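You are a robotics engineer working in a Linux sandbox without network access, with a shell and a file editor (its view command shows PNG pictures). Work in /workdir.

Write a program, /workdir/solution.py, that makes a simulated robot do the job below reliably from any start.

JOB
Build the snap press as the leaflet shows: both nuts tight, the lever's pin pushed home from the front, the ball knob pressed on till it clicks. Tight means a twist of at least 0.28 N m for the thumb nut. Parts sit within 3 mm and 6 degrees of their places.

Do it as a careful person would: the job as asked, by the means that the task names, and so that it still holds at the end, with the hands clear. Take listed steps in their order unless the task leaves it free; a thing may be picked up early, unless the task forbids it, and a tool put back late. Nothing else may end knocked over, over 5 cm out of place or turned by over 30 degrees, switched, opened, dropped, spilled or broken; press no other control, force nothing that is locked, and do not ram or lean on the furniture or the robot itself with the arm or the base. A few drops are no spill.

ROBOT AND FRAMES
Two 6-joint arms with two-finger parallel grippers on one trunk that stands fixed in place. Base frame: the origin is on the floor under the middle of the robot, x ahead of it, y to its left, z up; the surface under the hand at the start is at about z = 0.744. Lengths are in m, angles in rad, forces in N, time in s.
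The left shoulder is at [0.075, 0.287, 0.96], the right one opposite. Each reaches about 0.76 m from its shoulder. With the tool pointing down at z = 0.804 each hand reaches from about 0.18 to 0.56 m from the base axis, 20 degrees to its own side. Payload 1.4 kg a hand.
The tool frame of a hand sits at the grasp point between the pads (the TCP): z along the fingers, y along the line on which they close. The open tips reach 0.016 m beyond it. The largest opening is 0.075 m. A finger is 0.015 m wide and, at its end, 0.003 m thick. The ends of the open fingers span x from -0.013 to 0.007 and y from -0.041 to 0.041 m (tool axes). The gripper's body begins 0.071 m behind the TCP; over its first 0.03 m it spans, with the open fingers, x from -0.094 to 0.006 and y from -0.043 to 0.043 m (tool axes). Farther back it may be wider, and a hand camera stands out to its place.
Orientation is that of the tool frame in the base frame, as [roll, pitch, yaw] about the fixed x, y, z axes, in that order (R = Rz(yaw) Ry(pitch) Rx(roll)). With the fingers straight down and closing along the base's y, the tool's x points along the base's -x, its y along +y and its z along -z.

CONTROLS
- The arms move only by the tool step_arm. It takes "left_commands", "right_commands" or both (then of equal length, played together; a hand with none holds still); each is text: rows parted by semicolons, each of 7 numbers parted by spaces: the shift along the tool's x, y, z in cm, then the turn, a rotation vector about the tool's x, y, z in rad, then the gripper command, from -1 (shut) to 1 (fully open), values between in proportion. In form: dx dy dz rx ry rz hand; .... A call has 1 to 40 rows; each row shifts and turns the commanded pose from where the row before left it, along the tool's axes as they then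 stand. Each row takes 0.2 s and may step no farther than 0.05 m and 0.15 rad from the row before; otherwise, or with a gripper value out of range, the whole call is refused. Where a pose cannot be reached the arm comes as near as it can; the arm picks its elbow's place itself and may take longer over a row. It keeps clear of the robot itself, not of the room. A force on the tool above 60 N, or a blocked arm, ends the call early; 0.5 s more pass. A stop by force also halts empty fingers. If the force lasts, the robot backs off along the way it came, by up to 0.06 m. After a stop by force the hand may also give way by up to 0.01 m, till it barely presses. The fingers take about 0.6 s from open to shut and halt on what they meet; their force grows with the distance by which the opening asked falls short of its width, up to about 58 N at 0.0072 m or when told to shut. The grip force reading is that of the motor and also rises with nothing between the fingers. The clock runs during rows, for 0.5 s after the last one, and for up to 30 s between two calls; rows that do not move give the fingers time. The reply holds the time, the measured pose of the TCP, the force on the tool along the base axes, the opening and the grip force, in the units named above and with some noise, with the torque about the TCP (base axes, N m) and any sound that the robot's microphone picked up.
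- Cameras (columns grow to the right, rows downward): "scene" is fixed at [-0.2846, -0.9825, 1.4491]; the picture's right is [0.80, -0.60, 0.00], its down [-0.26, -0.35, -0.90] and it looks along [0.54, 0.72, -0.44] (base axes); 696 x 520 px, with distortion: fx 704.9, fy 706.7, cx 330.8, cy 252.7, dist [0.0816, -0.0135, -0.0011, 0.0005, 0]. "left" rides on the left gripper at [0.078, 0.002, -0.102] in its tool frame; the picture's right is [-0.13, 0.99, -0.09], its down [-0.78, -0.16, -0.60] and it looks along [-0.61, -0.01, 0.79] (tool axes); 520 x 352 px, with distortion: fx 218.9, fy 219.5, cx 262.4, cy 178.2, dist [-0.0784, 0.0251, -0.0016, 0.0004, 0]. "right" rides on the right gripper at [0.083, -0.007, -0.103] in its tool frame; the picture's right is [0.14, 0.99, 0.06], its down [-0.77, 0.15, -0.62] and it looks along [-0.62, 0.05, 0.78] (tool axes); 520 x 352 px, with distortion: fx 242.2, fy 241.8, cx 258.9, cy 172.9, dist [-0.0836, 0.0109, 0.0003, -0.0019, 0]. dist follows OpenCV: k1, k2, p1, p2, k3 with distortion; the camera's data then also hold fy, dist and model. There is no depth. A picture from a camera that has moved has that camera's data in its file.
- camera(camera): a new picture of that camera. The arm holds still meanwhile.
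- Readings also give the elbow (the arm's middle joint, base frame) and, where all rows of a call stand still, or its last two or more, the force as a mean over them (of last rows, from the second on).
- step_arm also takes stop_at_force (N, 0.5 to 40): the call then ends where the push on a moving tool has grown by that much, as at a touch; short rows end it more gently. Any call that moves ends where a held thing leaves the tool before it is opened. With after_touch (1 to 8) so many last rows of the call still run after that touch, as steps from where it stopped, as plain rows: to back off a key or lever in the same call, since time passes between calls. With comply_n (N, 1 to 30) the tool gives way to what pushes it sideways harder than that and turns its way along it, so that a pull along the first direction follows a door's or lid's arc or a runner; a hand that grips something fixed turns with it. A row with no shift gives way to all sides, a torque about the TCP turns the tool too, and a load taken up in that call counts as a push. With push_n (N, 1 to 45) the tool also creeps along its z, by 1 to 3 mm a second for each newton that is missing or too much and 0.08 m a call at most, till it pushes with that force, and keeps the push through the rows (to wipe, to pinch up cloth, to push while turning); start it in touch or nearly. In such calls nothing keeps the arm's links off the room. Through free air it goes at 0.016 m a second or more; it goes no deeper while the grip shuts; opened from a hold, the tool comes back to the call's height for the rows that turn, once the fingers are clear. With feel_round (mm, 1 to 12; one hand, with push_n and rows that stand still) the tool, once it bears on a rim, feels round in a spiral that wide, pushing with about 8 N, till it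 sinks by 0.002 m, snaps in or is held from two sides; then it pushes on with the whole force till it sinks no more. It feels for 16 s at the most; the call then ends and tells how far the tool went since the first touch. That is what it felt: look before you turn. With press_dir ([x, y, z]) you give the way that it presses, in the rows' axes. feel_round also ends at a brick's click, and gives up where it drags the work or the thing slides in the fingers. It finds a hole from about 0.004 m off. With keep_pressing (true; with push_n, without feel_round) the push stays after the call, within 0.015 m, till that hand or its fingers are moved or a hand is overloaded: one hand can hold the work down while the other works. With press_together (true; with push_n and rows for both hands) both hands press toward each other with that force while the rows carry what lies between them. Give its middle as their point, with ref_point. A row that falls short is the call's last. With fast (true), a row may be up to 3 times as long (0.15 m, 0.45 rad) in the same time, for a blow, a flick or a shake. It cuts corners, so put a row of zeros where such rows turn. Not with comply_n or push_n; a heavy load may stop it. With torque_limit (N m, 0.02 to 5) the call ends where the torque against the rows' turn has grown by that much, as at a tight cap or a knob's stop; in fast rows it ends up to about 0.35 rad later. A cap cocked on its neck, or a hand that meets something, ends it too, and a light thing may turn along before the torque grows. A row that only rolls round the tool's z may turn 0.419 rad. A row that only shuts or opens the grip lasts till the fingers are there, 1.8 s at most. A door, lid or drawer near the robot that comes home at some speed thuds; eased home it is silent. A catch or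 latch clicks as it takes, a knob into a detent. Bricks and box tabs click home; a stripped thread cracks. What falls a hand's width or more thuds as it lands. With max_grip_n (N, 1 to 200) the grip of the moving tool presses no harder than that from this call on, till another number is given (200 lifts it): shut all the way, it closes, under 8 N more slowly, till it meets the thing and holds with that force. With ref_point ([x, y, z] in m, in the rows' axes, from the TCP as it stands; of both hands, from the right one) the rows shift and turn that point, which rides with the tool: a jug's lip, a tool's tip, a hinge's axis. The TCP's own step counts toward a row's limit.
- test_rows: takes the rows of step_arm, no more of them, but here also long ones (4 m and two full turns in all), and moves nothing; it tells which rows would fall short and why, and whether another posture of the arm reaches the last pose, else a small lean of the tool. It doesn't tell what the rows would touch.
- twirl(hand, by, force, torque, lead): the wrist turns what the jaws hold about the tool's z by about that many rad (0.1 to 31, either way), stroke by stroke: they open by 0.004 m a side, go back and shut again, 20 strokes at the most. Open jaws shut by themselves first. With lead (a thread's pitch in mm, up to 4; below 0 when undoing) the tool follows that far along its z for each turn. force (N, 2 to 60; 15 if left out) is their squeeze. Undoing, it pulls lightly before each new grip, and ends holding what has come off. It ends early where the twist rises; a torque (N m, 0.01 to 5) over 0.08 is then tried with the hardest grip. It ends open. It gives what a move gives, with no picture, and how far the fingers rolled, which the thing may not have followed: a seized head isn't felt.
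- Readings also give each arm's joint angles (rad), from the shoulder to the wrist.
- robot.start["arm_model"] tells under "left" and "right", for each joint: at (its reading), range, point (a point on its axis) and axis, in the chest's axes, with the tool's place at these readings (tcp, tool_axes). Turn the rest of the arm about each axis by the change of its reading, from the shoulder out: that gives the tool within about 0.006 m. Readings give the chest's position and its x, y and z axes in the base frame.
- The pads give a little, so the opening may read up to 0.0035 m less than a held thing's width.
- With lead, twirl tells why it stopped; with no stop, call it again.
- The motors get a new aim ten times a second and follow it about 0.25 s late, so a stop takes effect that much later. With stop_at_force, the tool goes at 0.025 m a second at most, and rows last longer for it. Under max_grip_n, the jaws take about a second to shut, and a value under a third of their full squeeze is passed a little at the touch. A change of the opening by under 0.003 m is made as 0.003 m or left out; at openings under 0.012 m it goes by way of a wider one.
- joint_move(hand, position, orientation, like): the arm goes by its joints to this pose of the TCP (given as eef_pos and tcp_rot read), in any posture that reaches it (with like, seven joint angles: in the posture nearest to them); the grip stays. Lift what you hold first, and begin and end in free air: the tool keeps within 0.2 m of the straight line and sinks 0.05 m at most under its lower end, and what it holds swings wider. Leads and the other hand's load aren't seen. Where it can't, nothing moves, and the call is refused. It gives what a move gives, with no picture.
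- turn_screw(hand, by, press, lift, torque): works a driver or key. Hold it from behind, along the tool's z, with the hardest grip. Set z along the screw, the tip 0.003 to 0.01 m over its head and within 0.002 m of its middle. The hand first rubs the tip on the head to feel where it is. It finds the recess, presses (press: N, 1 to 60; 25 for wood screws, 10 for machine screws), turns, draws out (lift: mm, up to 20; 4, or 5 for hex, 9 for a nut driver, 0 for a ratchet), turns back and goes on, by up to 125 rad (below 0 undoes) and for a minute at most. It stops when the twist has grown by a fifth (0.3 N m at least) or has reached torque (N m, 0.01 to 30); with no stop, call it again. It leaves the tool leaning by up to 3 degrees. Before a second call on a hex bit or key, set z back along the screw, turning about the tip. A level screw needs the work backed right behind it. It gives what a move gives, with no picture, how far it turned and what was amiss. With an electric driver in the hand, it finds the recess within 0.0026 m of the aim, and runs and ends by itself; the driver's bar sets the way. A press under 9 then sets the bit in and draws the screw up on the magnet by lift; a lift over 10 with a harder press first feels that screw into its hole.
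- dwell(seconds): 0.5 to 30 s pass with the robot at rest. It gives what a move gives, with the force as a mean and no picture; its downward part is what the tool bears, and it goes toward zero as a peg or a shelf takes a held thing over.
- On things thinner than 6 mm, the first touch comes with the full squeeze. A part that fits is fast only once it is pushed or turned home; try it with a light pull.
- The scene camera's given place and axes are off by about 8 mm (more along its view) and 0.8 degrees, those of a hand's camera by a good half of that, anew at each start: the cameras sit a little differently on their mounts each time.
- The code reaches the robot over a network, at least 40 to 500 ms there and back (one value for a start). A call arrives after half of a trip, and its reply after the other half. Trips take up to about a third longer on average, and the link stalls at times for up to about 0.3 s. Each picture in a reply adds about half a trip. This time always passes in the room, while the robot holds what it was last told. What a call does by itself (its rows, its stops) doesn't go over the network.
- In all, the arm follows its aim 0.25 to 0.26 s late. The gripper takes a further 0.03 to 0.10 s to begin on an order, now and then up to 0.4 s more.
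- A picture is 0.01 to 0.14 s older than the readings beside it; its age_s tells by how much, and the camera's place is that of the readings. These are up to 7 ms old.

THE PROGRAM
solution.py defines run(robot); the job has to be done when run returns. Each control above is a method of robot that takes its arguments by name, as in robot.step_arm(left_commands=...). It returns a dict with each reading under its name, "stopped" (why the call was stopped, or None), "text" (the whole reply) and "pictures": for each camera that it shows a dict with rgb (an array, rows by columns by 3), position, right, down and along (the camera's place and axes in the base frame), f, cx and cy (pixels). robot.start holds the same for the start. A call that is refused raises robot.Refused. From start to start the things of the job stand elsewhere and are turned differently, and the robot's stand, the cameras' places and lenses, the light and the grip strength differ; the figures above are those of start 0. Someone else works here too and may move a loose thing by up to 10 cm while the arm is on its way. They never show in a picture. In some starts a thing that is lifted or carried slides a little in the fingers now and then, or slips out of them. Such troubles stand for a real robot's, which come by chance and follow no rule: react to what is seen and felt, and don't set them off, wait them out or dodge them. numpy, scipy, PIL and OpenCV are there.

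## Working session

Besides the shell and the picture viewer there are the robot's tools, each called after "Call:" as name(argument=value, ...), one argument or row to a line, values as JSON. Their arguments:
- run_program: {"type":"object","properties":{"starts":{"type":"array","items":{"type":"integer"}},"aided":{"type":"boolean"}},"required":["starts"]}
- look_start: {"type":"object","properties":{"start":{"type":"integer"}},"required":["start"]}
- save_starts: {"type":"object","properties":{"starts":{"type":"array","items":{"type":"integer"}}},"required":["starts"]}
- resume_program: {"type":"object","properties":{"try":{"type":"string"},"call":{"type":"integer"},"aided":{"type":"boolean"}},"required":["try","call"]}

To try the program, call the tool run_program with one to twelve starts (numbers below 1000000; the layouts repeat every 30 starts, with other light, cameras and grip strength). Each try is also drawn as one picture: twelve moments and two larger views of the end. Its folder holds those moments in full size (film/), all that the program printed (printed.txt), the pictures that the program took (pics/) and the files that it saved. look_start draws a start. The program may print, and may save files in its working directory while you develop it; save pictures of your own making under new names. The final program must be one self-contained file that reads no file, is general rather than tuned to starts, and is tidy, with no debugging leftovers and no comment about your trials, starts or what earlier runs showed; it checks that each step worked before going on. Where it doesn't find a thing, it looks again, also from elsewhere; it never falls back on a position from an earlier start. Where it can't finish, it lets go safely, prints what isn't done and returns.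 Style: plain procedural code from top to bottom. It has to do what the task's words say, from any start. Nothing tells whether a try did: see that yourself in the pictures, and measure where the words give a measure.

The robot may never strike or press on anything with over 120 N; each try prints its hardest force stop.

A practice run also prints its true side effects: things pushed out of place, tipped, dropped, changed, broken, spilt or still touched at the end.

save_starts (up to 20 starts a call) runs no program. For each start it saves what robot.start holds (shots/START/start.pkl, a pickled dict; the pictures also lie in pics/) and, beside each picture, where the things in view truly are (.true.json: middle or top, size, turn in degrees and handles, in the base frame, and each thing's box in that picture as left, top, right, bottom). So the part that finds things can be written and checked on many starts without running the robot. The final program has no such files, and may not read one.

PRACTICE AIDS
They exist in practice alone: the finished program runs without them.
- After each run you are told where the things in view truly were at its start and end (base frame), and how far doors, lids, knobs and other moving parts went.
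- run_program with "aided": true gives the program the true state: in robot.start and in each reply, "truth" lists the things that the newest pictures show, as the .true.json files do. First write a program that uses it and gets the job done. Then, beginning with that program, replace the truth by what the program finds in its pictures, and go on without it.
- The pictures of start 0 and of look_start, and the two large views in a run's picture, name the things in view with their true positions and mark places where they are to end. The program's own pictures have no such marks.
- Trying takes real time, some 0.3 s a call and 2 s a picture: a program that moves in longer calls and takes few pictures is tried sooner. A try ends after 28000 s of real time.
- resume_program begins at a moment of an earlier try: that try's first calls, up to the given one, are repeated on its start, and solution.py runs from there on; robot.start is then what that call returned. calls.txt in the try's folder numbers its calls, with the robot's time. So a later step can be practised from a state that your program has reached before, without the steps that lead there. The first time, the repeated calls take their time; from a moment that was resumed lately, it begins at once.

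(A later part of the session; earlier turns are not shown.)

```bash
cd /workdir; cat src/d_vision.py src/e_search.py
```

```text
# ---------------------------------------------------------------- pictures

CANVAS = np.array([580, 390])
MIRROR = np.diag([1.0, -1, 1, 1])


def develop(hand, picture):
    """Undoes the distortion and works out the edges and colours of a picture."""
    lens = np.array([[picture['f'], 0, picture['cx']], [0, picture['fy'], picture['cy']], [0, 0, 1]])
    ideal = np.array([[picture['f'], 0, CANVAS[0] / 2], [0, picture['f'], CANVAS[1] / 2], [0, 0, 1]])
    maps = cv2.initUndistortRectifyMap(lens, np.array(picture['dist']), None, ideal, tuple(CANVAS), cv2.CV_32FC1)
    rgb = cv2.remap(np.float32(picture['rgb']), *maps, cv2.INTER_CUBIC, borderMode=cv2.BORDER_REPLICATE)
    valid = cv2.remap(np.ones(picture['rgb'].shape[:2], np.uint8), *maps, cv2.INTER_NEAREST)
    shot = dict(hand=hand, f=picture['f'], rgb=rgb, camera=camera_frame(hand), readings=state['readings'], seen={})
    shot['valid'] = cv2.erode(valid, np.ones((9, 9)), borderValue=0)
    shot['clear'] = cv2.erode(np.uint8(depth_map(shot, gripper_solids(hand)) > 0.5), np.ones((9, 9))) * shot['valid']
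    rgb = np.maximum(rgb, 0) * (120 / np.median(rgb[shot['clear'] > 0][::7] + 1, axis=0))
    grey = rgb @ np.float32([0.3, 0.59, 0.11])
    red, green, blue = np.moveaxis(np.log(cv2.GaussianBlur(rgb, (0, 0), 1) + 8), 2, 0)
    plain = ramp(np.abs(red - green) + np.abs(green - blue), 0.5, 0.25)
    light = green - np.log(cv2.medianBlur(np.uint8(np.minimum(grey * 0.7, 255)), 81) / np.float32(0.7) + 8)
    shot['colours'] = dict(
        green=ramp(green - red, 0.12, 0.3), red=ramp(red - green, 0.5, 0.8) * ramp(green - blue, 1.0, 0.6),
        yellow=ramp(green - blue, 0.4, 0.9), wood=ramp(red - blue, 0.25, 0.5) * ramp(red - green, 0.8, 0.55),
        white=ramp(light, 0.05, 0.35) * plain, paper=ramp(grey, 110, 160) * plain, steel=plain,
        dark=ramp(np.maximum(red, green) - np.log(128), -0.3, -0.8))
    return with_image(shot, cv2.GaussianBlur(np.dstack([grey, 0.7 * (rgb[..., 0] - grey), 0.5 * (rgb[..., 2] - grey)]), (0, 0), 0.5))


def with_image(shot, image):
    smooth = cv2.GaussianBlur(image, (0, 0), 0.7)
    gx, gy = cv2.Sobel(smooth, -1, 1, 0) / 8, cv2.Sobel(smooth, -1, 0, 1) / 8
    xx, xy, yy = (gx * gx).sum(2), (gx * gy).sum(2), (gy * gy).sum(2)
    return dict(shot, image=image, lines=np.dstack([xx - yy, 2 * xy]) * (shot['valid'] / (xx + yy + 16))[..., None])


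def coils_filled(shot, frame):
    """The picture with the gaps shut between the coils of a spring that has this frame in the camera's axes."""
    ends = apply(frame, np.outer((0.022, 0.028), EZ))
    half = np.clip(np.diff(ends[:, :2] / ends[:, 2:], axis=0)[0] * shot['f'] / 2, -10, 10).round().astype(int)
    stroke = cv2.line(np.zeros((21, 21), np.uint8), (10 - half).tolist(), (10 + half).tolist(), 1)
    return with_image(shot, cv2.morphologyEx(shot['image'] * np.float32([0.6, -1.5, 1]), cv2.MORPH_OPEN, stroke))


def ramp(values, none, full):
    return np.float32(np.clip((values - none) / (full - none), 0, 1))


def sample(image, pixels, method=cv2.INTER_LINEAR):
    return cv2.remap(image, np.float32(np.clip(pixels, -50, 1000)), None, method)


def gripper_solids(hand):
    tool, half = arms[hand]['tool'], shift(y=arms[hand]['width'] / 2)
    return [(PALM, tool, 1), (FINGER, tool @ half, 1), (FINGER, tool @ MIRROR @ half, 1)]


def depth_behind(eye, points, bodies, grown=-0.15):
    """How far points lie behind the first of the bodies (solids, frame, size), these being grown by some mm."""
    free = np.ones(len(points))
    for solids, frame, size in bodies:
        local = apply(inverse(frame), np.vstack([eye, points])) / (size * MM)
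        start, rays = local[0], local[1:] - local[0]
        for planes, centre, projector, radius in solids:
            origin, course = (start - centre) @ projector, rays @ projector
            a, b = (course * course).sum(1), course @ origin
            root = np.sqrt(np.maximum(b * b - a * (origin @ origin - (radius + grown) ** 2), 0))
            if root.any():
                rates = planes[:, :3] @ rays.T + 1e-9
                crossing = (grown - planes[:, :3] @ start - planes[:, 3])[:, None] / rates
                enter = np.maximum(np.where(rates < 0, crossing, 0).max(0), (-b - root) / a)
                leave = np.minimum(np.where(rates > 0, crossing, 1).min(0), (-b + root) / a)
                free = np.where(enter < np.minimum(leave, free), enter, free)
    return (1 - free) * length(points - eye)


def depth_map(shot, bodies):
    columns, rows = np.meshgrid(np.arange(2, CANVAS[0], 5), np.arange(2, CANVAS[1], 5))
    rays = np.c_[(np.c_[columns.ravel(), rows.ravel()] - CANVAS / 2) / shot['f'], np.ones(rows.size)]
    depth = 1 - depth_behind(shot['camera'][:3, 3], apply(shot['camera'], rays), bodies, 1) / length(rays)
    return np.float32(depth).reshape(rows.shape).repeat(5, 0).repeat(5, 1)


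def outline(edges, frame, size, f):
    """Projects edges by frames in the camera's axes: points, pixels, normals, and which face the camera."""
    rotation, size = np.swapaxes(frame[..., :3, :3], -1, -2), np.float32(size * MM)[..., None]
    points, tangents = apply(frame, edges[:, :3] * size[..., None]), edges[:, 3:6] @ rotation
    towards = -(points @ frame[..., :3, :3])
    facing = ((towards * edges[:, 6:9]).sum(-1) >= 0) | ((towards * edges[:, 9:12]).sum(-1) >= 0)
    if edges[:, 12].any():
        sideways, radius = np.cross(tangents, points), edges[:, 12] * size
        points = points + sideways * (radius / np.sqrt(np.maximum((sideways * sideways).sum(-1) - radius ** 2, 1e-5)))[..., None]
    flat = points[..., :2] / np.maximum(points[..., 2:], 0.02)
    normals = unit(tangents[..., :2] - flat * tangents[..., 2:])[..., ::-1] * np.float32([1, -1])
    return points, flat * f + np.float32(CANVAS / 2), normals, facing & (points[..., 2] > 0.03)


def doubled(normals):
    return np.stack([normals[..., 0] ** 2 - normals[..., 1] ** 2, 2 * normals[..., 0] * normals[..., 1]], -1)


def visible_edges(shot, edges, frame, size, bodies):
    camera = shot['camera']
    points, pixels, normals, shown = outline(edges, inverse(camera) @ frame, size, shot['f'])
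    shown &= sample(shot['valid'], pixels[None], cv2.INTER_NEAREST)[0] > 0
    if shown.any():
        sight = camera[:3, 3], apply(camera, points[shown])
        shown[shown] = np.maximum(depth_behind(*sight, bodies), depth_behind(*sight, shot['grippers'], 1.2)) < 1.2 * MM
    cells = np.c_[pixels // 3, doubled(normals) > 0.5][shown] @ [4000, 4, 2, 1]
    return edges[shown][np.sort(np.unique(cells, return_index=True)[1])][:260]


def all_bodies(without=()):
    return [(things[name]['shape']['solids'], frame_of(name), things[name]['size']) for name in present() if name not in without]


def nearest_edges(shot, pixels, normals, reach):
    """How far along its normal each pixel is from an edge in the picture, and how clear that edge is."""
    steps = np.arange(-reach - 1, reach + 1.01, 0.5)
    across = pixels[:, None] + steps[:, None] * normals[:, None]
    along = (normals[:, ::-1] * [1, -1])[:, None]
    profile = sum(sample(shot['image'], across + k * along, cv2.INTER_CUBIC) for k in (-1, 0, 1)) / 3
    slope = length(profile[:, 2:] - profile[:, :-2])
    before, here, after, steps = slope[:, :-2], slope[:, 1:-1], slope[:, 2:], steps[2:-2]
    clarity = ((here > before) & (here >= after) & (here > 2.5)) * here / (here + 5)
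    best = np.arange(len(pixels)), (clarity * np.exp(-(steps / reach) ** 2)).argmax(1)
    return (steps + 0.25 * np.clip((before - after) / np.minimum(before - 2 * here + after, -1e-6), -1, 1))[best], clarity[best]


def fit_edges(shot, edges, frame, size, spread):
    """The step of a frame (camera's axes) and size that lays the edges on the picture's; its weight; the share that fits."""
    def project(step):
        moved = nudged(frame, step)
        points, pixels, normals, _ = outline(edges, moved, size * (1 + step[6]), shot['f'])
        offsets = (points - moved[:3, 3])[:, None]
        motion = np.hstack([np.eye(3) + 0 * offsets, np.cross(np.eye(3), offsets), offsets]) / points[:, None, 2:]
        return pixels, normals, shot['f'] * motion[..., :2] - (pixels - CANVAS / 2)[:, None] * motion[..., 2:]

    root = np.linalg.cholesky(spread + 1e-11 * np.eye(7))
    best = np.zeros(7)
    pixels, normals, flow = project(best)
    scatter = np.sqrt(np.einsum('nik,ij,njk->', flow, spread, flow) / len(flow) / 2)
    if scatter > 1.2:
        tries = 1.2 * RANDOM.normal(size=(int(min(200 * scatter, 2000)), 7))
        for blur in np.geomspace(min(scatter / 2 + 0.5, 5), 1, 5):
            lines = sample(cv2.GaussianBlur(shot['lines'], (0, 0), blur), pixels[:120] + np.tensordot(tries @ root.T, flow[:120], (1, 1)))
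            merit = (lines * doubled(normals[:120])).sum(2).mean(1) - 0.001 * (tries * tries).sum(1)
            tries = np.tile(tries[np.argsort(-merit)[:10]], (30, 1))
            tries[10:] += RANDOM.normal(size=(290, 7)) * 0.6 * blur / scatter
        best = tries[0]
    for reach in (3, 2, 1.5):
        pixels, normals, flow = project(root @ best)
        offsets, clarity = nearest_edges(shot, pixels, normals, reach)
        slopes = (flow * normals[:, None]).sum(2)
        rows = slopes @ root
        wanted = offsets + rows @ best
        for tolerance in (reach, reach / 2, 0.6):
            agree = clarity / (1 + ((wanted - rows @ best) / tolerance) ** 2) ** 2
            weights = agree / (0.3 ** 2 * (1 + len(agree) / 30))
            best = np.linalg.solve((rows.T * weights) @ rows + np.eye(7), (rows.T * weights) @ wanted)
    share = np.mean(clarity * (np.abs(wanted - rows @ best) < 0.7))
    return root @ best, (slopes.T * weights) @ slopes, (slopes.T * weights) @ wanted, share


def fuse_fit(slopes, weight, pull, flaws=np.zeros(7)):
    """Flaws are what the fit may be off by however sharp the edges are."""
    damping = np.linalg.inv(np.eye(7) + weight * flaws ** 2)
    values, vectors = np.linalg.eigh(damping @ weight)
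    values = np.sqrt(np.maximum(values, 1e-3))
    fuse((vectors * values).T @ slopes, damping @ pull @ vectors / values, 1.0)


def fit_fingers(shot):
    """Corrects the camera's mount by the outline of the empty fingers."""
    hand = shot['hand']
    tool, camera = arms[hand]['tool'], camera_frame(hand)
    rims = [(FINGER_RIM + EY * arms[hand]['width'] / MM / 2) * [1, side, 1] for side in (-1, 1)]
    edges = np.vstack([line(a, b) for rim in rims for a, b in [*zip(rim, rim[1:]), rim[:2], rim[:2]]])
    slopes = in_axes_of(camera) @ (tool_slopes(hand, tool[:3, 3]) - camera_slopes(hand, tool[:3, 3]))
    _, weight, pull, share = fit_edges(shot, edges, inverse(camera) @ tool, 1, slopes @ state['spread'] @ slopes.T)
    if share > 0.6:
        fuse_fit(slopes, weight, pull)
    return share


def fit_thing(shot, name, least=0.4):
    """Fits a thing to a picture. Gives the share of its edges that fit, or None if too few are in view."""
    thing, frame, hand = things[name], frame_of(name), shot['hand']
    camera = shot['camera'] = camera_frame(hand)
    edges = visible_edges(shot, thing['shape']['edges'], frame, thing['size'], all_bodies())
    if len(edges) < max(16, 0.07 * len(thing['shape']['edges'])):
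        return None
    slopes = in_axes_of(camera) @ (slopes_of(name) - camera_slopes(hand, frame[:3, 3]))
    spread = slopes @ state['spread'] @ slopes.T
    slots = arms[hand]['slots'][PLAY][1:] if name == 'base' else thing['slots'][:6]
    jolt = slopes[:, slots] * (doubt_of(1.5, 1.5, 1, 1) if thing['hand'] or name == 'base' else doubt_of(1.5, 0.2, 0.2, 1))[:6]
    view = coils_filled(shot, inverse(camera) @ frame) if kind_of(name) == 'spring' else shot
    near, wide = [fit_edges(view, edges, inverse(camera) @ frame, thing['size'], spread + more) for more in (0, jolt @ jolt.T)]
    jolted = wide[3] > max(near[3], least) + 0.07
    step, weight, pull, share = wide if jolted else near
    if jolted:
        state['spread'][slots, slots] += np.linalg.solve(slopes[:6, slots], step[:6]) ** 2 + doubt_of(0.3, 0.3, 0.2, 0.2)[:6] ** 2
    if share > least:
        distance, flaw = length(frame[:3, 3] - camera[:3, 3]), 0.002 + 0.4 / length(thing['shape']['high'] - thing['shape']['low'])
        fuse_fit(slopes, weight, pull, np.r_[distance * np.array([0.0006, 0.0006, flaw]), flaw, flaw, flaw, 2 * flaw])
        shot['camera'] = camera_frame(hand)
    shot['seen'][name] = share
    shot.setdefault('jolted', {})[name] = jolted
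    return share


# ---------------------------------------------------------------- finding things

# How each kind may rest on the table (mm), and by how much its height, tilt and size may differ from that.
LYING = turn(EX, 90)
SEARCH_ROUNDS = ((3.5, 0.6, 40), (2.8, 0.7, 25), (2, 0.6, 16), (1.6, 0.45, 10), (1.3, 0.3, 7), (1, 0.2, 4), (0.8, 0.15, 3), (0.7, 0.08, 1))
ALIKE = {'yellow': 'wood'}
RESTS = {
    'base': ([pose()], (0.012, 3, 3, 0)),
    'leaflet': ([pose()], (0, 0, 0, 0.04)),
    'rack': ([pose()], (0.002, 0, 0, 0)),
    'peg board': ([pose()], (0.002, 0, 0, 0)),
    'parts board': ([pose()], (0.002, 0, 0, 0.05)),
    'other board': ([pose()], (0.002, 0, 0, 0.05)),
    'die table': ([shift(z=2)], (0.004, 3, 3, 0)),
    'fence': ([pose(), shift(z=8) @ turn(EY, 90)], (0.002, 2, 2, 0)),
    'guide bar': ([shift(z=18), pose()], (0.003, 2, 1, 0)),
    'head': ([shift(z=9), shift(z=18) @ turn(EY, 90), shift(z=18) @ turn(EY, -90)], (0.008, 7, 4, 0)),
    'lever': ([shift(z=27), shift(z=23) @ turn(EY, 90), shift(z=6) @ turn(EY, 90)], (0.003, 3, 2, 0)),
    'knob': ([pose()], (0.002, 0, 0, 0)),
    'lower die': ([shift(z=9) @ turn(EX, 68), shift(z=11) @ turn(EX, 180)], (0.003, 8, 0, 0)),
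    'spring': ([pose(), shift(z=10) @ LYING], (0.004, 2, 2, 0)),
    'nut': ([pose(), shift(z=13) @ LYING], (0.004, 2, 2, 0)),
    'ram': ([shift(z=10) @ turn(EX, 94)], (0.003, 5, 0, 0)),
    'pin': ([shift(z=9) @ LYING], (0.003, 6, 0, 0)),
}


def prepare_search(shot, colour):
    """Marks what the known things hide, and which edges and colour they account for."""
    unlike = [name for name, thing in things.items() if thing['shape']['colour'] not in (colour, 'paper', ALIKE.get(colour))]
    shot['new colour'] = shot['colours'][colour] * np.where(depth_map(shot, all_bodies(unlike)) < 0.99, np.float32(0.5), 1)
    shot['depth'] = depth_map(shot, all_bodies() + shot['grippers']) * shot['clear']
    known = np.zeros(CANVAS[::-1], np.uint8)
    for name in present():
        frame, size = inverse(shot['camera']) @ frame_of(name), things[name]['size']
        _, pixels, _, facing = outline(things[name]['shape']['edges'], frame, size, shot['f'])
        known[tuple(np.clip(pixels[facing].round(), 0, CANVAS - 1).astype(int).T[::-1])] = 1
    shot['new lines'] = shot['lines'] * (1 - np.float32(0.7) * cv2.dilate(known, np.ones((5, 5))))[..., None]


def likeness(kind, shots, frames, sizes, blur=None, count=60):
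    """How well a kind, set at each of the frames, agrees with the pictures in colour and (given a blur) in edges."""
    form, frames = SHAPES[kind], np.float32(frames)
    inside, edges = np.float32(form['inside'][:count // 6] * MM), np.float32(form['edges'][:count])
    colour, colour_count, lines, line_count = 0, 0.5 * len(inside), 0, 0.4 * len(edges)
    for shot in shots:
        seen_as = np.float32(inverse(shot['camera'])) @ frames
        points = apply(seen_as, inside)
        pixels = points[..., :2] / np.maximum(points[..., 2:], 0.02) * shot['f'] + np.float32(CANVAS / 2)
        shown = points[..., 2] < sample(shot['depth'], pixels, cv2.INTER_NEAREST) + 0.015
        if not shown.any():
            continue
        colour += (sample(shot['new colour'], pixels) * shown).sum(1)
        colour_count += shown.sum(1)
        if blur:
            points, pixels, normals, shown = outline(edges, seen_as, sizes, shot['f'])
            shown &= points[..., 2] < sample(shot['depth'], pixels, cv2.INTER_NEAREST) + 0.015
            lines += ((sample(cv2.GaussianBlur(shot['new lines'], (0, 0), blur), pixels) * doubled(normals)).sum(2) * shown).sum(1)
            line_count += shown.sum(1)
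    return (0.15 + 0.85 * colour / colour_count) * (lines / line_count if blur else 1) + np.zeros(len(frames))


def search(kind, shots, low, high, level, size, yaws=range(0, 360, 12), height=None):
    """The frame, size and likeness of the best match of a kind within a rectangle of the table."""
    rests, (rise, roll, pitch, growth) = RESTS[kind]
    if height:
        rests, rise, roll, pitch = [shift(z=height)], 0.001, 0, 0
    middle = pose(SHAPES[kind]['middle'] * MM)
    rests = scaled(np.array(rests), size) @ middle
    rests[:, :2, 3] = 0
    spots = shift(*RANDOM.uniform(low, high, (int(np.prod(np.subtract(high, low)) * 25000) + 200, 2)).T, level)
    merit = likeness(kind, shots, spots @ turn(EZ, RANDOM.choice(yaws, len(spots))) @ rests[0] @ inverse(middle), size)
    spots = spots[best_apart(merit, spots[:, :2, 3] / 0.008, min(3000 // len(yaws), 400))]
    spot, yaw = grid(range(len(spots)), yaws)
    frames = spots[spot] @ turn(EZ, yaw) @ rests[np.maximum(RANDOM.integers(-1, len(rests), len(spot)), 0)]
    sizes, kept = np.full(len(frames), size), 0
    swing = min(0.008 / (length(SHAPES[kind]['high'] - SHAPES[kind]['low']) * MM / 2), 0.2)
    for blur, spread, count in SEARCH_ROUNDS:
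        noise = RANDOM.normal(size=(len(frames), 7)) * [0.008, 0.008, rise, roll * DEG, pitch * DEG, swing, growth] * spread
        noise[:kept] = 0
        frames = nudged(frames, noise[:, :6] * [1, 1, 1, 0, 0, 1]) @ pose(rotvec=noise[:, 3:6] * [1, 1, 0])
        frames[kept::7] = nudged(frames[kept::7], np.r_[np.zeros(5), np.pi * (len(yaws) > 20)])
        frames[kept:] = frames[kept:] @ shift(y=RANDOM.standard_cauchy(len(frames) - kept).clip(-10, 10) * 0.003 * spread)
        sizes = np.clip(sizes + noise[:, 6], size - 3 * growth, size + 3 * growth)
        merit = likeness(kind, shots, frames @ inverse(middle), sizes, blur, int(np.clip(220 / blur, 60, 220)))
        best = best_apart(merit, np.c_[frames[:, :2, 3] / 0.015, frames[:, :3, 1] * 5, frames[:, 2, 0] * 1.5], count)
        frames, sizes, kept = np.tile(frames[best], (800 // count, 1, 1)), np.tile(sizes[best], 800 // count), len(best)
    if not roll:
        frames[0, 2, 3] = level + rests[0, 2, 3]
    return frames[0] @ inverse(middle), sizes[0], merit.max()


def find(name, shots, low, high, least=0.12, **options):
    """Looks for a thing in a rectangle of the table, given from the middle of the base."""
    base, kind = things['base'], kind_of(name)
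    if name in things:
        things[name]['lost'] = True
    for shot in shots:
        prepare_search(shot, SHAPES[kind]['colour'])
    middle = base['frame'][:2, 3]
    rise, roll, pitch, growth = RESTS[kind][1]
    frame, size, merit = search(kind, shots, middle + low, middle + high, table_height(), 1.0 if growth else base['size'], **options)
    if merit > least:
        slopes = slopes_of('base', frame[:3, 3])
        slopes[6] *= not growth
        believe(name, frame, size, slopes, doubt_of(2, 0.3, 1, 0) if 'height' in options else doubt_of(3, 2 * (roll > 0), 0.4 * roll, 2, growth / 2))
    return merit


def find_base(hand, shots):
    """Finds the base while the arm's errors are still unknown, and takes their first measure from it."""
    found = []
    for shot in shots:
        shot['depth'], shot['new lines'], shot['new colour'] = np.float32(shot['clear']), shot['lines'], shot['colours']['green']
        found.append(search('base', [shot], (0.3, -0.2), (0.62, 0.32), 0.74, 0.97, yaws=(-9, -3, 3, 9)) + (shot,))
    frame, size, merit, shot = max(found, key=lambda entry: entry[2])
    if merit < 0.07:
        return False
    seen_as = inverse(shot['camera']) @ frame
    if 'base' not in things:
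        believe('base', shift(*frame[:2, 3], 0.74), size, np.zeros((7, len(state['spread']))), doubt_of(50, 8, 0, 6, 0.03))
    now = state['readings']
    take_readings(shot['readings'])
    frame = camera_frame(hand) @ scaled(seen_as, things['base']['size'] / size / MM)
    slopes = slopes_of('base') - camera_slopes(hand, frame[:3, 3])
    slopes[:3] -= np.outer(frame[:3, 3] - camera_frame(hand)[:3, 3], slopes[6])
    fuse(slopes[:6], difference(frame, frame_of('base')), doubt_of(3, 3, 1.5, 1.5)[:6])
    found = (fit_thing(shot, 'base') or 0) > 0.4
    take_readings(now)
    return found
```

```bash
cd /workdir; cat src/f_motion.py src/g_clear.py src/h_grasps.py
```

```text
# ---------------------------------------------------------------- moving
# A joint rests anywhere within its friction's play around its command. So commands lead the wanted
# angles by a bias and by that play, both of which are learnt from the moves made in free air.

STRIDE = np.array([0.08, 0.08, 0.08, 0.13, 0.13, 0.14])


class Trouble(Exception):
    """A step did not work."""


def foot_error(hand, frames):
    errors = arms[hand]['errors']
    step = errors[10:16] + errors[17:23] + np.zeros(frames.shape[:-2] + (6,))
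    step[..., :3] += np.cross(errors[13:16], frames[..., :3, 3] - FOOT[hand])
    return step


def joints_wanted(hand, tool):
    """The joint readings at which the tool truly has this pose."""
    return joints_for(hand, nudged(tool, -foot_error(hand, tool))) - arms[hand]['to_joints'] @ arms[hand]['errors']


def check_holds():
    for name, thing in things.items():
        if thing['hand'] and arms[thing['hand']]['width'] < 0.005:
            believe(name, frame_of(name), thing['size'], slopes_of(name), doubt_of(5, 5, 5, 5))
            thing['lost'] = True
            raise Trouble('the %s slipped out' % name)


def command(hand, aims, **options):
    """Sends commanded tool poses as rows."""
    arm, rows = arms[hand], []
    for aim in aims:
        step = difference(aim, arm['aim'])
        count = int(max(length(step[:3]) / 0.048, length(step[3:]) / 0.145)) + 1
        for _ in range(count):
            local = in_axes_of(arm['aim'])[:6, :6] @ step / count
            rows.append(' '.join('%.6f' % value for value in (*local[:3] * 100, *local[3:], 2 * arm['opening'] / OPEN - 1)))
            arm['aim'] = nudged(arm['aim'], step / count)
    for first in range(0, len(rows), 40):
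        reply = state['robot'].step_arm(**{hand + '_commands': ';'.join(rows[first:first + 40])}, **options)
        take_readings(reply)
        if reply['stopped'] or 'out of reach' in reply['text']:
            arm['aim'] = arm['read']
        check_holds()
        if arm['aim'] is arm['read']:
            return False
    return True


def follow(hand, path, load=None):
    """Takes the joints through these angles, one set a row, while their extra torques rise to the load."""
    arm = arms[hand]
    heading = np.clip(np.diff(np.vstack([arm['joints'], path]), axis=0) / 0.001, -1, 1)
    loads = np.linspace(arm['load'], np.zeros(6) if load is None else load, len(path) + 1)[1:]
    aims = tool_at(hand, path + arm['bias'] + heading * FRICTION + loads / STIFFNESS)
    done = command(hand, [*aims, aims[-1]])
    if done and load is None and not arm['load'].any():
        arm['bias'] = np.clip(arm['bias'] + 0.2 * np.clip(path[-1] - arm['joints'], -0.01, 0.01), -0.02, 0.02)
    arm['load'] = loads[-1]
    return done


def glide(hand, tool, stride=0.012, load=None):
    """Moves the tool straight to a pose."""
    start = arms[hand]['tool']
    steps = between(np.zeros(6), difference(tool, start), stride * np.array([1, 1, 1, 8, 8, 8]))
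    return follow(hand, joints_wanted(hand, nudged(start, steps)), load)


def torques_for(hand, point, force, torque=(0, 0, 0)):
    arm = arms[hand]
    return np.r_[force, torque] @ lever_arm(point - arm['tool'][:3, 3]) @ jacobian(hand, arm['joints'])


def set_jaws(hand, opening):
    arms[hand]['opening'] = min(opening, OPEN)
    command(hand, [arms[hand]['aim']] * 3)


# ---------------------------------------------------------------- keeping clear
# The arm is a set of beads (x, y, z, radius), each in the frame of its link.


def beads(radius, xs, ys, zs):
    return np.transpose(grid(xs, ys, zs, radius)) * MM


FINGER_BEADS = np.vstack([beads(radius, np.linspace(far, near, count), 0.85 * radius, z) for z, far, near, radius, count in (
    (14, -4, 4, 2, 3), (10, -8, 4.5, 2.3, 3), (5, -12, 4, 2.8, 4), (-1, -16, 3.5, 3.3, 4), (-8, -21, 3, 4, 4),
    (-17, -26, 2, 5.5, 4), (-29, -32, 1, 8, 3), (-45, -40, -1, 12, 3), (-64, -82, -3, 13, 4))])
PALM_BEADS = np.vstack([beads(24, (-76, -44, -12), (-27, 0, 27), -84), beads(34, -44, 0, (-120, -150, -180))])
WRIST_BEADS = np.vstack([beads(44, 0, 0, 0), beads(36, (30, 74), 0, 40), beads(36, 74, 0, 64)])
FOREARM_BEADS = np.vstack([beads(55, 0, 0, 0), beads(40, np.linspace(40, 200, 5), 0, 60)])
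TRUNK = [solid for piece in (box((-200, 125), (-460, 460), (835, 895)), *[rod(58, (-70, 60), at / MM) for at in FOOT.values()])
         for solid in piece[0]]
TABLE_FRONT, WALL_BEHIND, WALL_LEFT = -0.19, 0.3, 0.495
FAR = 0.04
PARKED = {hand: joints_for(hand, shift(0.3, FOOT[hand][1] - 0.04, 1.03) @ pointing(-10)) for hand in HANDS}


def gripper_beads(hand, opening):
    """Centres in the tool's frame for each opening, and radii."""
    camera = apply(arms[hand]['mount'], -0.012 * EZ[None])[0]
    stalk = np.c_[np.linspace((-0.01, 0, -0.125), camera, 5), (0.012, 0.012, 0.012, 0.012, 0.021)]
    every = np.vstack([FINGER_BEADS, FINGER_BEADS * (1, -1, 1, 1), PALM_BEADS, stalk])
    side = np.repeat((0.5, -0.5, 0), (len(FINGER_BEADS), len(FINGER_BEADS), len(PALM_BEADS) + len(stalk)))
    return every[:, :3] + np.outer(opening, side)[..., None] * EY, every[:, 3]


def thing_beads(name, frames):
    rim = things[name]['shape']['rim'] * things[name]['size'] * MM
    return apply(frames, rim[:, :3]), rim[:, 3]


def held_by(hand):
    return [name for name, thing in things.items() if thing['hand'] == hand]


def arm_beads(hand, joints, opening, without=()):
    frames = joint_frames(hand, joints + arms[hand]['to_joints'] @ arms[hand]['errors'])
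    forearm, wrist, tool = [nudged(frames[k], foot_error(hand, frames[k])) for k in (2, 3, 6)]
    centres, radii = gripper_beads(hand, opening)
    groups = [(apply(tool, centres), radii), (apply(wrist, WRIST_BEADS[:, :3]), WRIST_BEADS[:, 3]),
              (apply(forearm, FOREARM_BEADS[:, :3]), FOREARM_BEADS[:, 3])]
    groups += [thing_beads(name, tool @ things[name]['frame']) for name in held_by(hand) if name not in without]
    return np.concatenate([group[0] for group in groups], 1), np.hstack([group[1] for group in groups])


def gaps_to_room(centres, radii, without=(), floor=True):
    """How far beads are from the table, the walls, the trunk and the things."""
    points, radii = centres.reshape(-1, 3), np.broadcast_to(radii, centres.shape[:-1]).ravel()
    x, y, z = apply(inverse(frame_of('base')), points).T
    gaps = np.minimum(z if floor else 1, np.minimum(WALL_BEHIND - x, WALL_LEFT - y))
    x, y, z = points.T.copy()
    near = x < 0.18 + radii
    gaps[near] = np.minimum(gaps[near], distance_to(TRUNK, points[near] / MM) * MM)
    for name in present():
        if name not in without and not things[name]['hand']:
            form, frame, size = things[name]['shape'], frame_of(name), things[name]['size'] * MM
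            corners = apply(frame, np.transpose(grid(*zip(form['low'], form['high']))) * size)
            low, high = corners.min(0) - FAR, corners.max(0) + FAR
            near = (y + radii > low[1]) & (y - radii < high[1]) & (x + radii > low[0]) & (x - radii < high[0]) & (z - radii < high[2])
            if near.any():
                gaps[near] = np.minimum(gaps[near], distance_to(form['solids'], apply(inverse(frame), points[near]) / size) * size)
    return np.minimum(gaps - radii, FAR).reshape(centres.shape[:-1])


def gaps_of(hand, joints, opening, without=(), beside=None):
    """The gap and the radius of each bead in each posture; beside are the other arm's postures."""
    centres, radii = arm_beads(hand, joints, opening, without)
    gaps, other = gaps_to_room(centres, radii, without), arms[OTHER[hand]]
    others, sizes = arm_beads(OTHER[hand], other['joints'][None] if beside is None else beside, other['width'], without)
    others, sizes = others.reshape(-1, 3), np.tile(sizes, len(others))
    near = ((centres > others.min(0) - 0.1) & (centres < others.max(0) + 0.1)).all(-1)
    apart = np.ones(gaps.shape)
    apart[near] = np.hstack([(cdist(part, others) - 1.3 * sizes).min(1) for part in np.array_split(centres[near], near.sum() // 5000 + 1)])
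    return np.minimum(gaps, apart - 1.3 * radii), radii


def within_reach(joints):
    joints = np.clip(joints, LOWEST + 0.05, HIGHEST - 0.05)
    bend = np.maximum(STRETCHED + 0.4 - joints[..., 2:3], 0)
    return joints + bend * (0, -0.5, 1, -0.5, 0, 0)


def between(start, end, stride):
    count = int(np.max(np.abs(end - start) / stride)) + 1
    return start + np.outer(np.arange(1, count + 1) / count, end - start)


def through(stops, stride):
    return np.vstack([between(a, b, stride) for a, b in zip(stops, stops[1:])])


def free_way(hand, goal):
    """Postures between which the joints can move straight, from the present one to the goal; or None."""
    arm = arms[hand]
    ends = np.array([arm['joints'], goal])
    tools, opening = tool_at(hand, ends), max(arm['width'], arm['opening'])
    needed = np.minimum(gaps_of(hand, ends, opening)[0].min(1), 0.012) - 0.001
    best, lowest = None, np.inf
    for attempt in range(400):
        if attempt >= 30 and best is not None:
            break
        daring = min(attempt / 60, 1)
        lifts = np.c_[RANDOM.normal(size=(2, 2)) * 0.06 * daring, RANDOM.uniform(0, 0.16, 2) * (attempt > 0)]
        stops = within_reach(joints_for(hand, pose(lifts) @ tools) + RANDOM.normal(size=(2, 6)) * (0, 0, 0, 0.3, 0.3, 0.3) * daring)
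        stops = np.vstack([ends[0], stops, ends[1]]) if attempt else ends
        path = through(stops, STRIDE / 4)
        gaps = gaps_of(hand, path, opening)[0].min(1)
        from_ends = (np.abs(path[:, None] - ends) / STRIDE).max(2)
        cost = len(path) + 12 * ((1 - gaps / FAR) ** 2).sum()
        if cost < lowest and (gaps > np.minimum((needed + 0.004 * from_ends).min(1), 0.011)).all():
            best, lowest = stops, cost
    return best


# ---------------------------------------------------------------- grasps

PAD = 0.01
ROUND = turn(EZ, np.arange(0, 360, 15))
TWO_WAYS = turn(EZ, [0, 180])
# For each kind: the turns that leave it as it is, and its pinches as (point in mm, closing axis, width, cost).
PINCHES = {
    'die table': (TWO_WAYS, [((0, y, 10), EX, 52, abs(y) / 60) for y in (0, 14, -14, 28, -28)]
                  + [((0, 28.2, 10.5), EY, 27.5, 0.6)]),
    'lower die': (ROUND, [((0, 0, 9.5), EX, 22, 0), ((0, 0, 5), EX, 22, 0.5)]),
    'fence': (TWO_WAYS, [((0, y, 23), EX, 16, abs(y) / 60) for y in (0, 16, -16, 32, -32)]
              + [((0, y, 13.5), EZ, 27, 0.5) for y in (0, 25)]),
    'spring': (ROUND, [((0, 0, 36), EX, 20.4, 0), ((0, 0, 43), EX, 20.4, 0.3)]),
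    'guide bar': (TWO_WAYS, [((0, y, z), EX, 30, abs(y) / 60 + z / 30) for y in (0, 20, -20, 40, -40) for z in (4, 10)]),
    'ram': (ROUND, [((0, 0, 42), EX, 12, 0), ((0, 0, 54), EX, 12, 0.3)]),
    'head': (pose()[None], [((0, y, z), EX, 30, abs(y + 5) / 60 + z / 60) for y in (-45, -25, -5, 15, 35) for z in (4, 10)]
             + [((0, -25, 46), EX, 24, 0.2), ((0, -25, 51), EY, 24, 0.2)] + [((0, y, 7), EZ, 14, 0.6) for y in (10, 30)]),
    'nut': (ROUND, [((0, 0, 10), EX, 28, 0)]),
    'lever': (turn(EY, [0, 180]), [((0, y, 0), axis, width, abs(y - 62) / 80) for y in (45, 62, 80, 98) for axis, width in ((EX, 10), (EZ, 18))]),
    'pin': (ROUND, [((0, 0, 9.5), EX, 18, 0)]),
    'knob': (ROUND, [((0, 0, 11.5), EX, 33.2, 0)]),
}
# For each part, in the leaflet's order: what it sits on, its place there, and the heights over
# that place (mm) at which it has to find an opening on its way down.
SEATS = {
    'die table': ('base', shift(z=17), (14,)),
    'lower die': ('base', shift(z=31), (13,)),
    'fence': ('base', shift(39, 0, 17), (18,)),
    'spring 1': ('base', shift(0, 70, 17), (110, 85)),
    'spring 2': ('base', shift(0, -70, 17), (110, 85)),
    'guide bar': ('base', shift(z=67), (60, 35)),
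    'ram': ('guide bar', shift(z=12), (26,)),
    'head': ('base', shift(z=102), (39, 25)),
    'nut 1': ('base', shift(0, 70, 116), (11,)),
    'nut 2': ('base', shift(0, -70, 116), (11,)),
    'lever': ('head', pose(PIVOT), (20,)),
    'pin': ('head', pose(PIVOT) @ shift(x=-12) @ turn(EY, -90), (27, 20, 9.5)),
    'knob': ('lever', shift(y=138) @ turn(EX, -90), (20,)),
}
ON_PEGS = {'lower die': 13, 'ram': 26, 'pin': 27, 'spring': 6, 'nut': 6}
JAW_PLAY = 0.005


def grasps_of(name, hand):
    """Tool poses in the thing's frame, with their widths and costs."""
    thing = things[name]
    symmetries, pinches = PINCHES[kind_of(name)]
    which, flip, tilt = grid(range(len(pinches)), (0,) if symmetries is ROUND else (0, 180), np.arange(0, 360, 7.5))
    points, axes, widths, costs = [np.array(column, float)[which] for column in zip(*pinches)]
    widths *= thing['size'] * MM
    tools = pose(points * thing['size'] * MM, np.cross(EY, axes) * np.pi / 2) @ turn(EZ, flip) @ turn(EY, tilt) @ shift(z=-PAD)
    centres, radii = gripper_beads(hand, widths + 2 * JAW_PLAY)
    gaps = distance_to(thing['shape']['solids'], apply(tools, centres) / (thing['size'] * MM)) * thing['size'] * MM - radii
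    free = gaps.min(1) > 0.001
    return tools[free], widths[free], costs[free]


def backed_off(tools, distance):
    return pose(distance * unit(0.5 * EZ - tools[..., :3, 2])) @ tools


def cost_of(name, hand, tools, openings, lifts):
    """How hard it is to reach tool poses with open fingers, and to raise the thing by lifts from there."""
    ease = np.minimum((0.3 - tools[:, 2, 2]) * 5, 1)
    beside = None if set(held_by(OTHER[hand])) - {name} else PARKED[OTHER[hand]][None]
    stages = [tools, backed_off(tools, 0.035), pose(lifts) @ tools]
    possible = np.flatnonzero(ease > 0)
    for stage in stages:
        ease[possible] = np.minimum(ease[possible], room_to_move(joints_wanted(hand, stage[possible])) / 0.15)
        possible = np.flatnonzero(ease > 0)
    for stage in stages:
        for part in np.array_split(possible, len(possible) // 1500 + 1) if len(possible) else ():
            gaps, radii = gaps_of(hand, joints_wanted(hand, stage[part]), openings[part], [name], beside)
            ease[part] = np.minimum(ease[part], (gaps / np.minimum(radii, 0.015)).min(1))
        possible = np.flatnonzero(ease > 0)
    return np.where(ease > 0, 0.5 / np.maximum(ease, 0.01) - 0.5 + 0.6 * (1 + tools[:, 2, 2]), np.inf)


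def costs_at(name, hand, frames, rise, grasps, widths):
    """The cost of each grasp with the thing at each frame, and the tool poses that go with it."""
    tools = (frames[:, None] @ PINCHES[kind_of(name)][0])[:, None] @ grasps[:, None]
    openings = np.broadcast_to(widths[:, None] + 2 * JAW_PLAY, tools.shape[:3])
    costs = cost_of(name, hand, tools.reshape(-1, 4, 4), openings.ravel(), rise).reshape(tools.shape[:3])
    costs += 0.1 * (tools[..., :2, 0] * unit(tools[..., :2, 3] - FOOT[hand][:2])).sum(-1) + 0.1
    return costs.min(2), np.take_along_axis(tools, costs.argmin(2)[..., None, None, None], 2)[:, :, 0]


def seat_of(name):
    return placed(*SEATS[name][:2])


def costs_at_seat(name, hand, grasps, widths):
    seat = seat_of(name)
    costs, tools = costs_at(name, hand, seat[None], seat[:3, 2] * (SEATS[name][2][0] + 10) * MM, grasps, widths)
    return costs[0], tools[0]


def lift_for(name):
    return EZ * (ON_PEGS.get(kind_of(name), 0) + 15) * MM


def resting_places(name):
    """Frames in which the thing could be set down on a free part of the table."""
    kind, thing = kind_of(name), things[name]
    count = len(PINCHES[kind][0])
    x, y = grid(np.arange(-0.14, 0.15, 0.02), np.arange(-0.46, 0.45, 0.02))
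    x, y = x + RANDOM.uniform(-0.01, 0.01, len(x)), y + RANDOM.uniform(-0.01, 0.01, len(x))
    up = frame_of(name)[2, :3]
    stances = [pose()] + [turn(EY, -90 * np.sign(up[0]))] * bool(abs(up[0]) > 0.8 and count < 3)
    places = []
    for stance, yaw in itertools.product(stances, np.arange(0, 360 / (1 if kind == 'lever' else count), 30)):
        rest = turn(EZ, yaw) @ stance @ pose(-thing['shape']['middle'] * MM)
        centres, radii = thing_beads(name, rest)
        frames = frame_of('base') @ shift(x, y, -centres[:, 2].min()) @ rest
        centres, radii = thing_beads(name, frames)
        room = np.minimum(gaps_to_room(centres, radii, [name], floor=False), apply(inverse(frame_of('base')), centres)[..., 0] - TABLE_FRONT).min(1)
        reach = np.sort([length(frames[:, :2, 3] - at[:2]) for at in FOOT.values()], 0)
        merit = np.where(room > 0.012, 8 * room - np.abs(reach[0] - 0.38) - 0.5 * np.abs(reach[1] - 0.38), -1)
        places += list(frames[best_apart(merit, np.c_[x, y] / 0.06, 8 if count > 2 else 3)])
    return np.array(places).reshape(-1, 4, 4)


def onward_costs(name, regrasp):
    """For each hand its grasps, their widths and what it costs to reach the seat with them; also
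    resting places and what it costs to reach the seat from these."""
    options, places = {}, resting_places(name) if regrasp else np.zeros((0, 4, 4))
    for hand in HANDS:
        grasps, widths, costs = grasps_of(name, hand)
        if set(held_by(hand)) <= {name}:
            options[hand] = dict(grasps=grasps, widths=widths, own=costs, onward=2 * (costs + costs_at_seat(name, hand, grasps, widths)[0]))
    from_place = np.full(len(places), np.inf)
    if len(places):
        at_place = {hand: costs_at(name, hand, places, 0.02 * EZ, option['grasps'], option['widths'])[0] for hand, option in options.items()}
        for _ in range(3):
            from_place = 2 + np.min([(at_place[hand] + option['onward']).min(1) for hand, option in options.items()], 0)
            for hand, option in options.items():
                option['onward'] = np.minimum(option['onward'], option['own'] + (at_place[hand] + from_place[:, None]).min(0))
    return options, places, from_place


def choose_grasp(name):
    """The cost, hand, grasp and width that best begin the thing's way to its seat."""
    frame = frame_of(name)
    for regrasp in (False, True):
        choices = []
        for hand, option in onward_costs(name, regrasp)[0].items():
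            costs, tools = costs_at(name, hand, frame[None], lift_for(name), option['grasps'], option['widths'])
            best = (costs[0] + option['onward']).argmin()
            choices.append((costs[0, best] + option['onward'][best], hand, inverse(frame) @ tools[0, best], option['widths'][best]))
        if min(choices)[0] < 3:
            break
    return min(choices)
```

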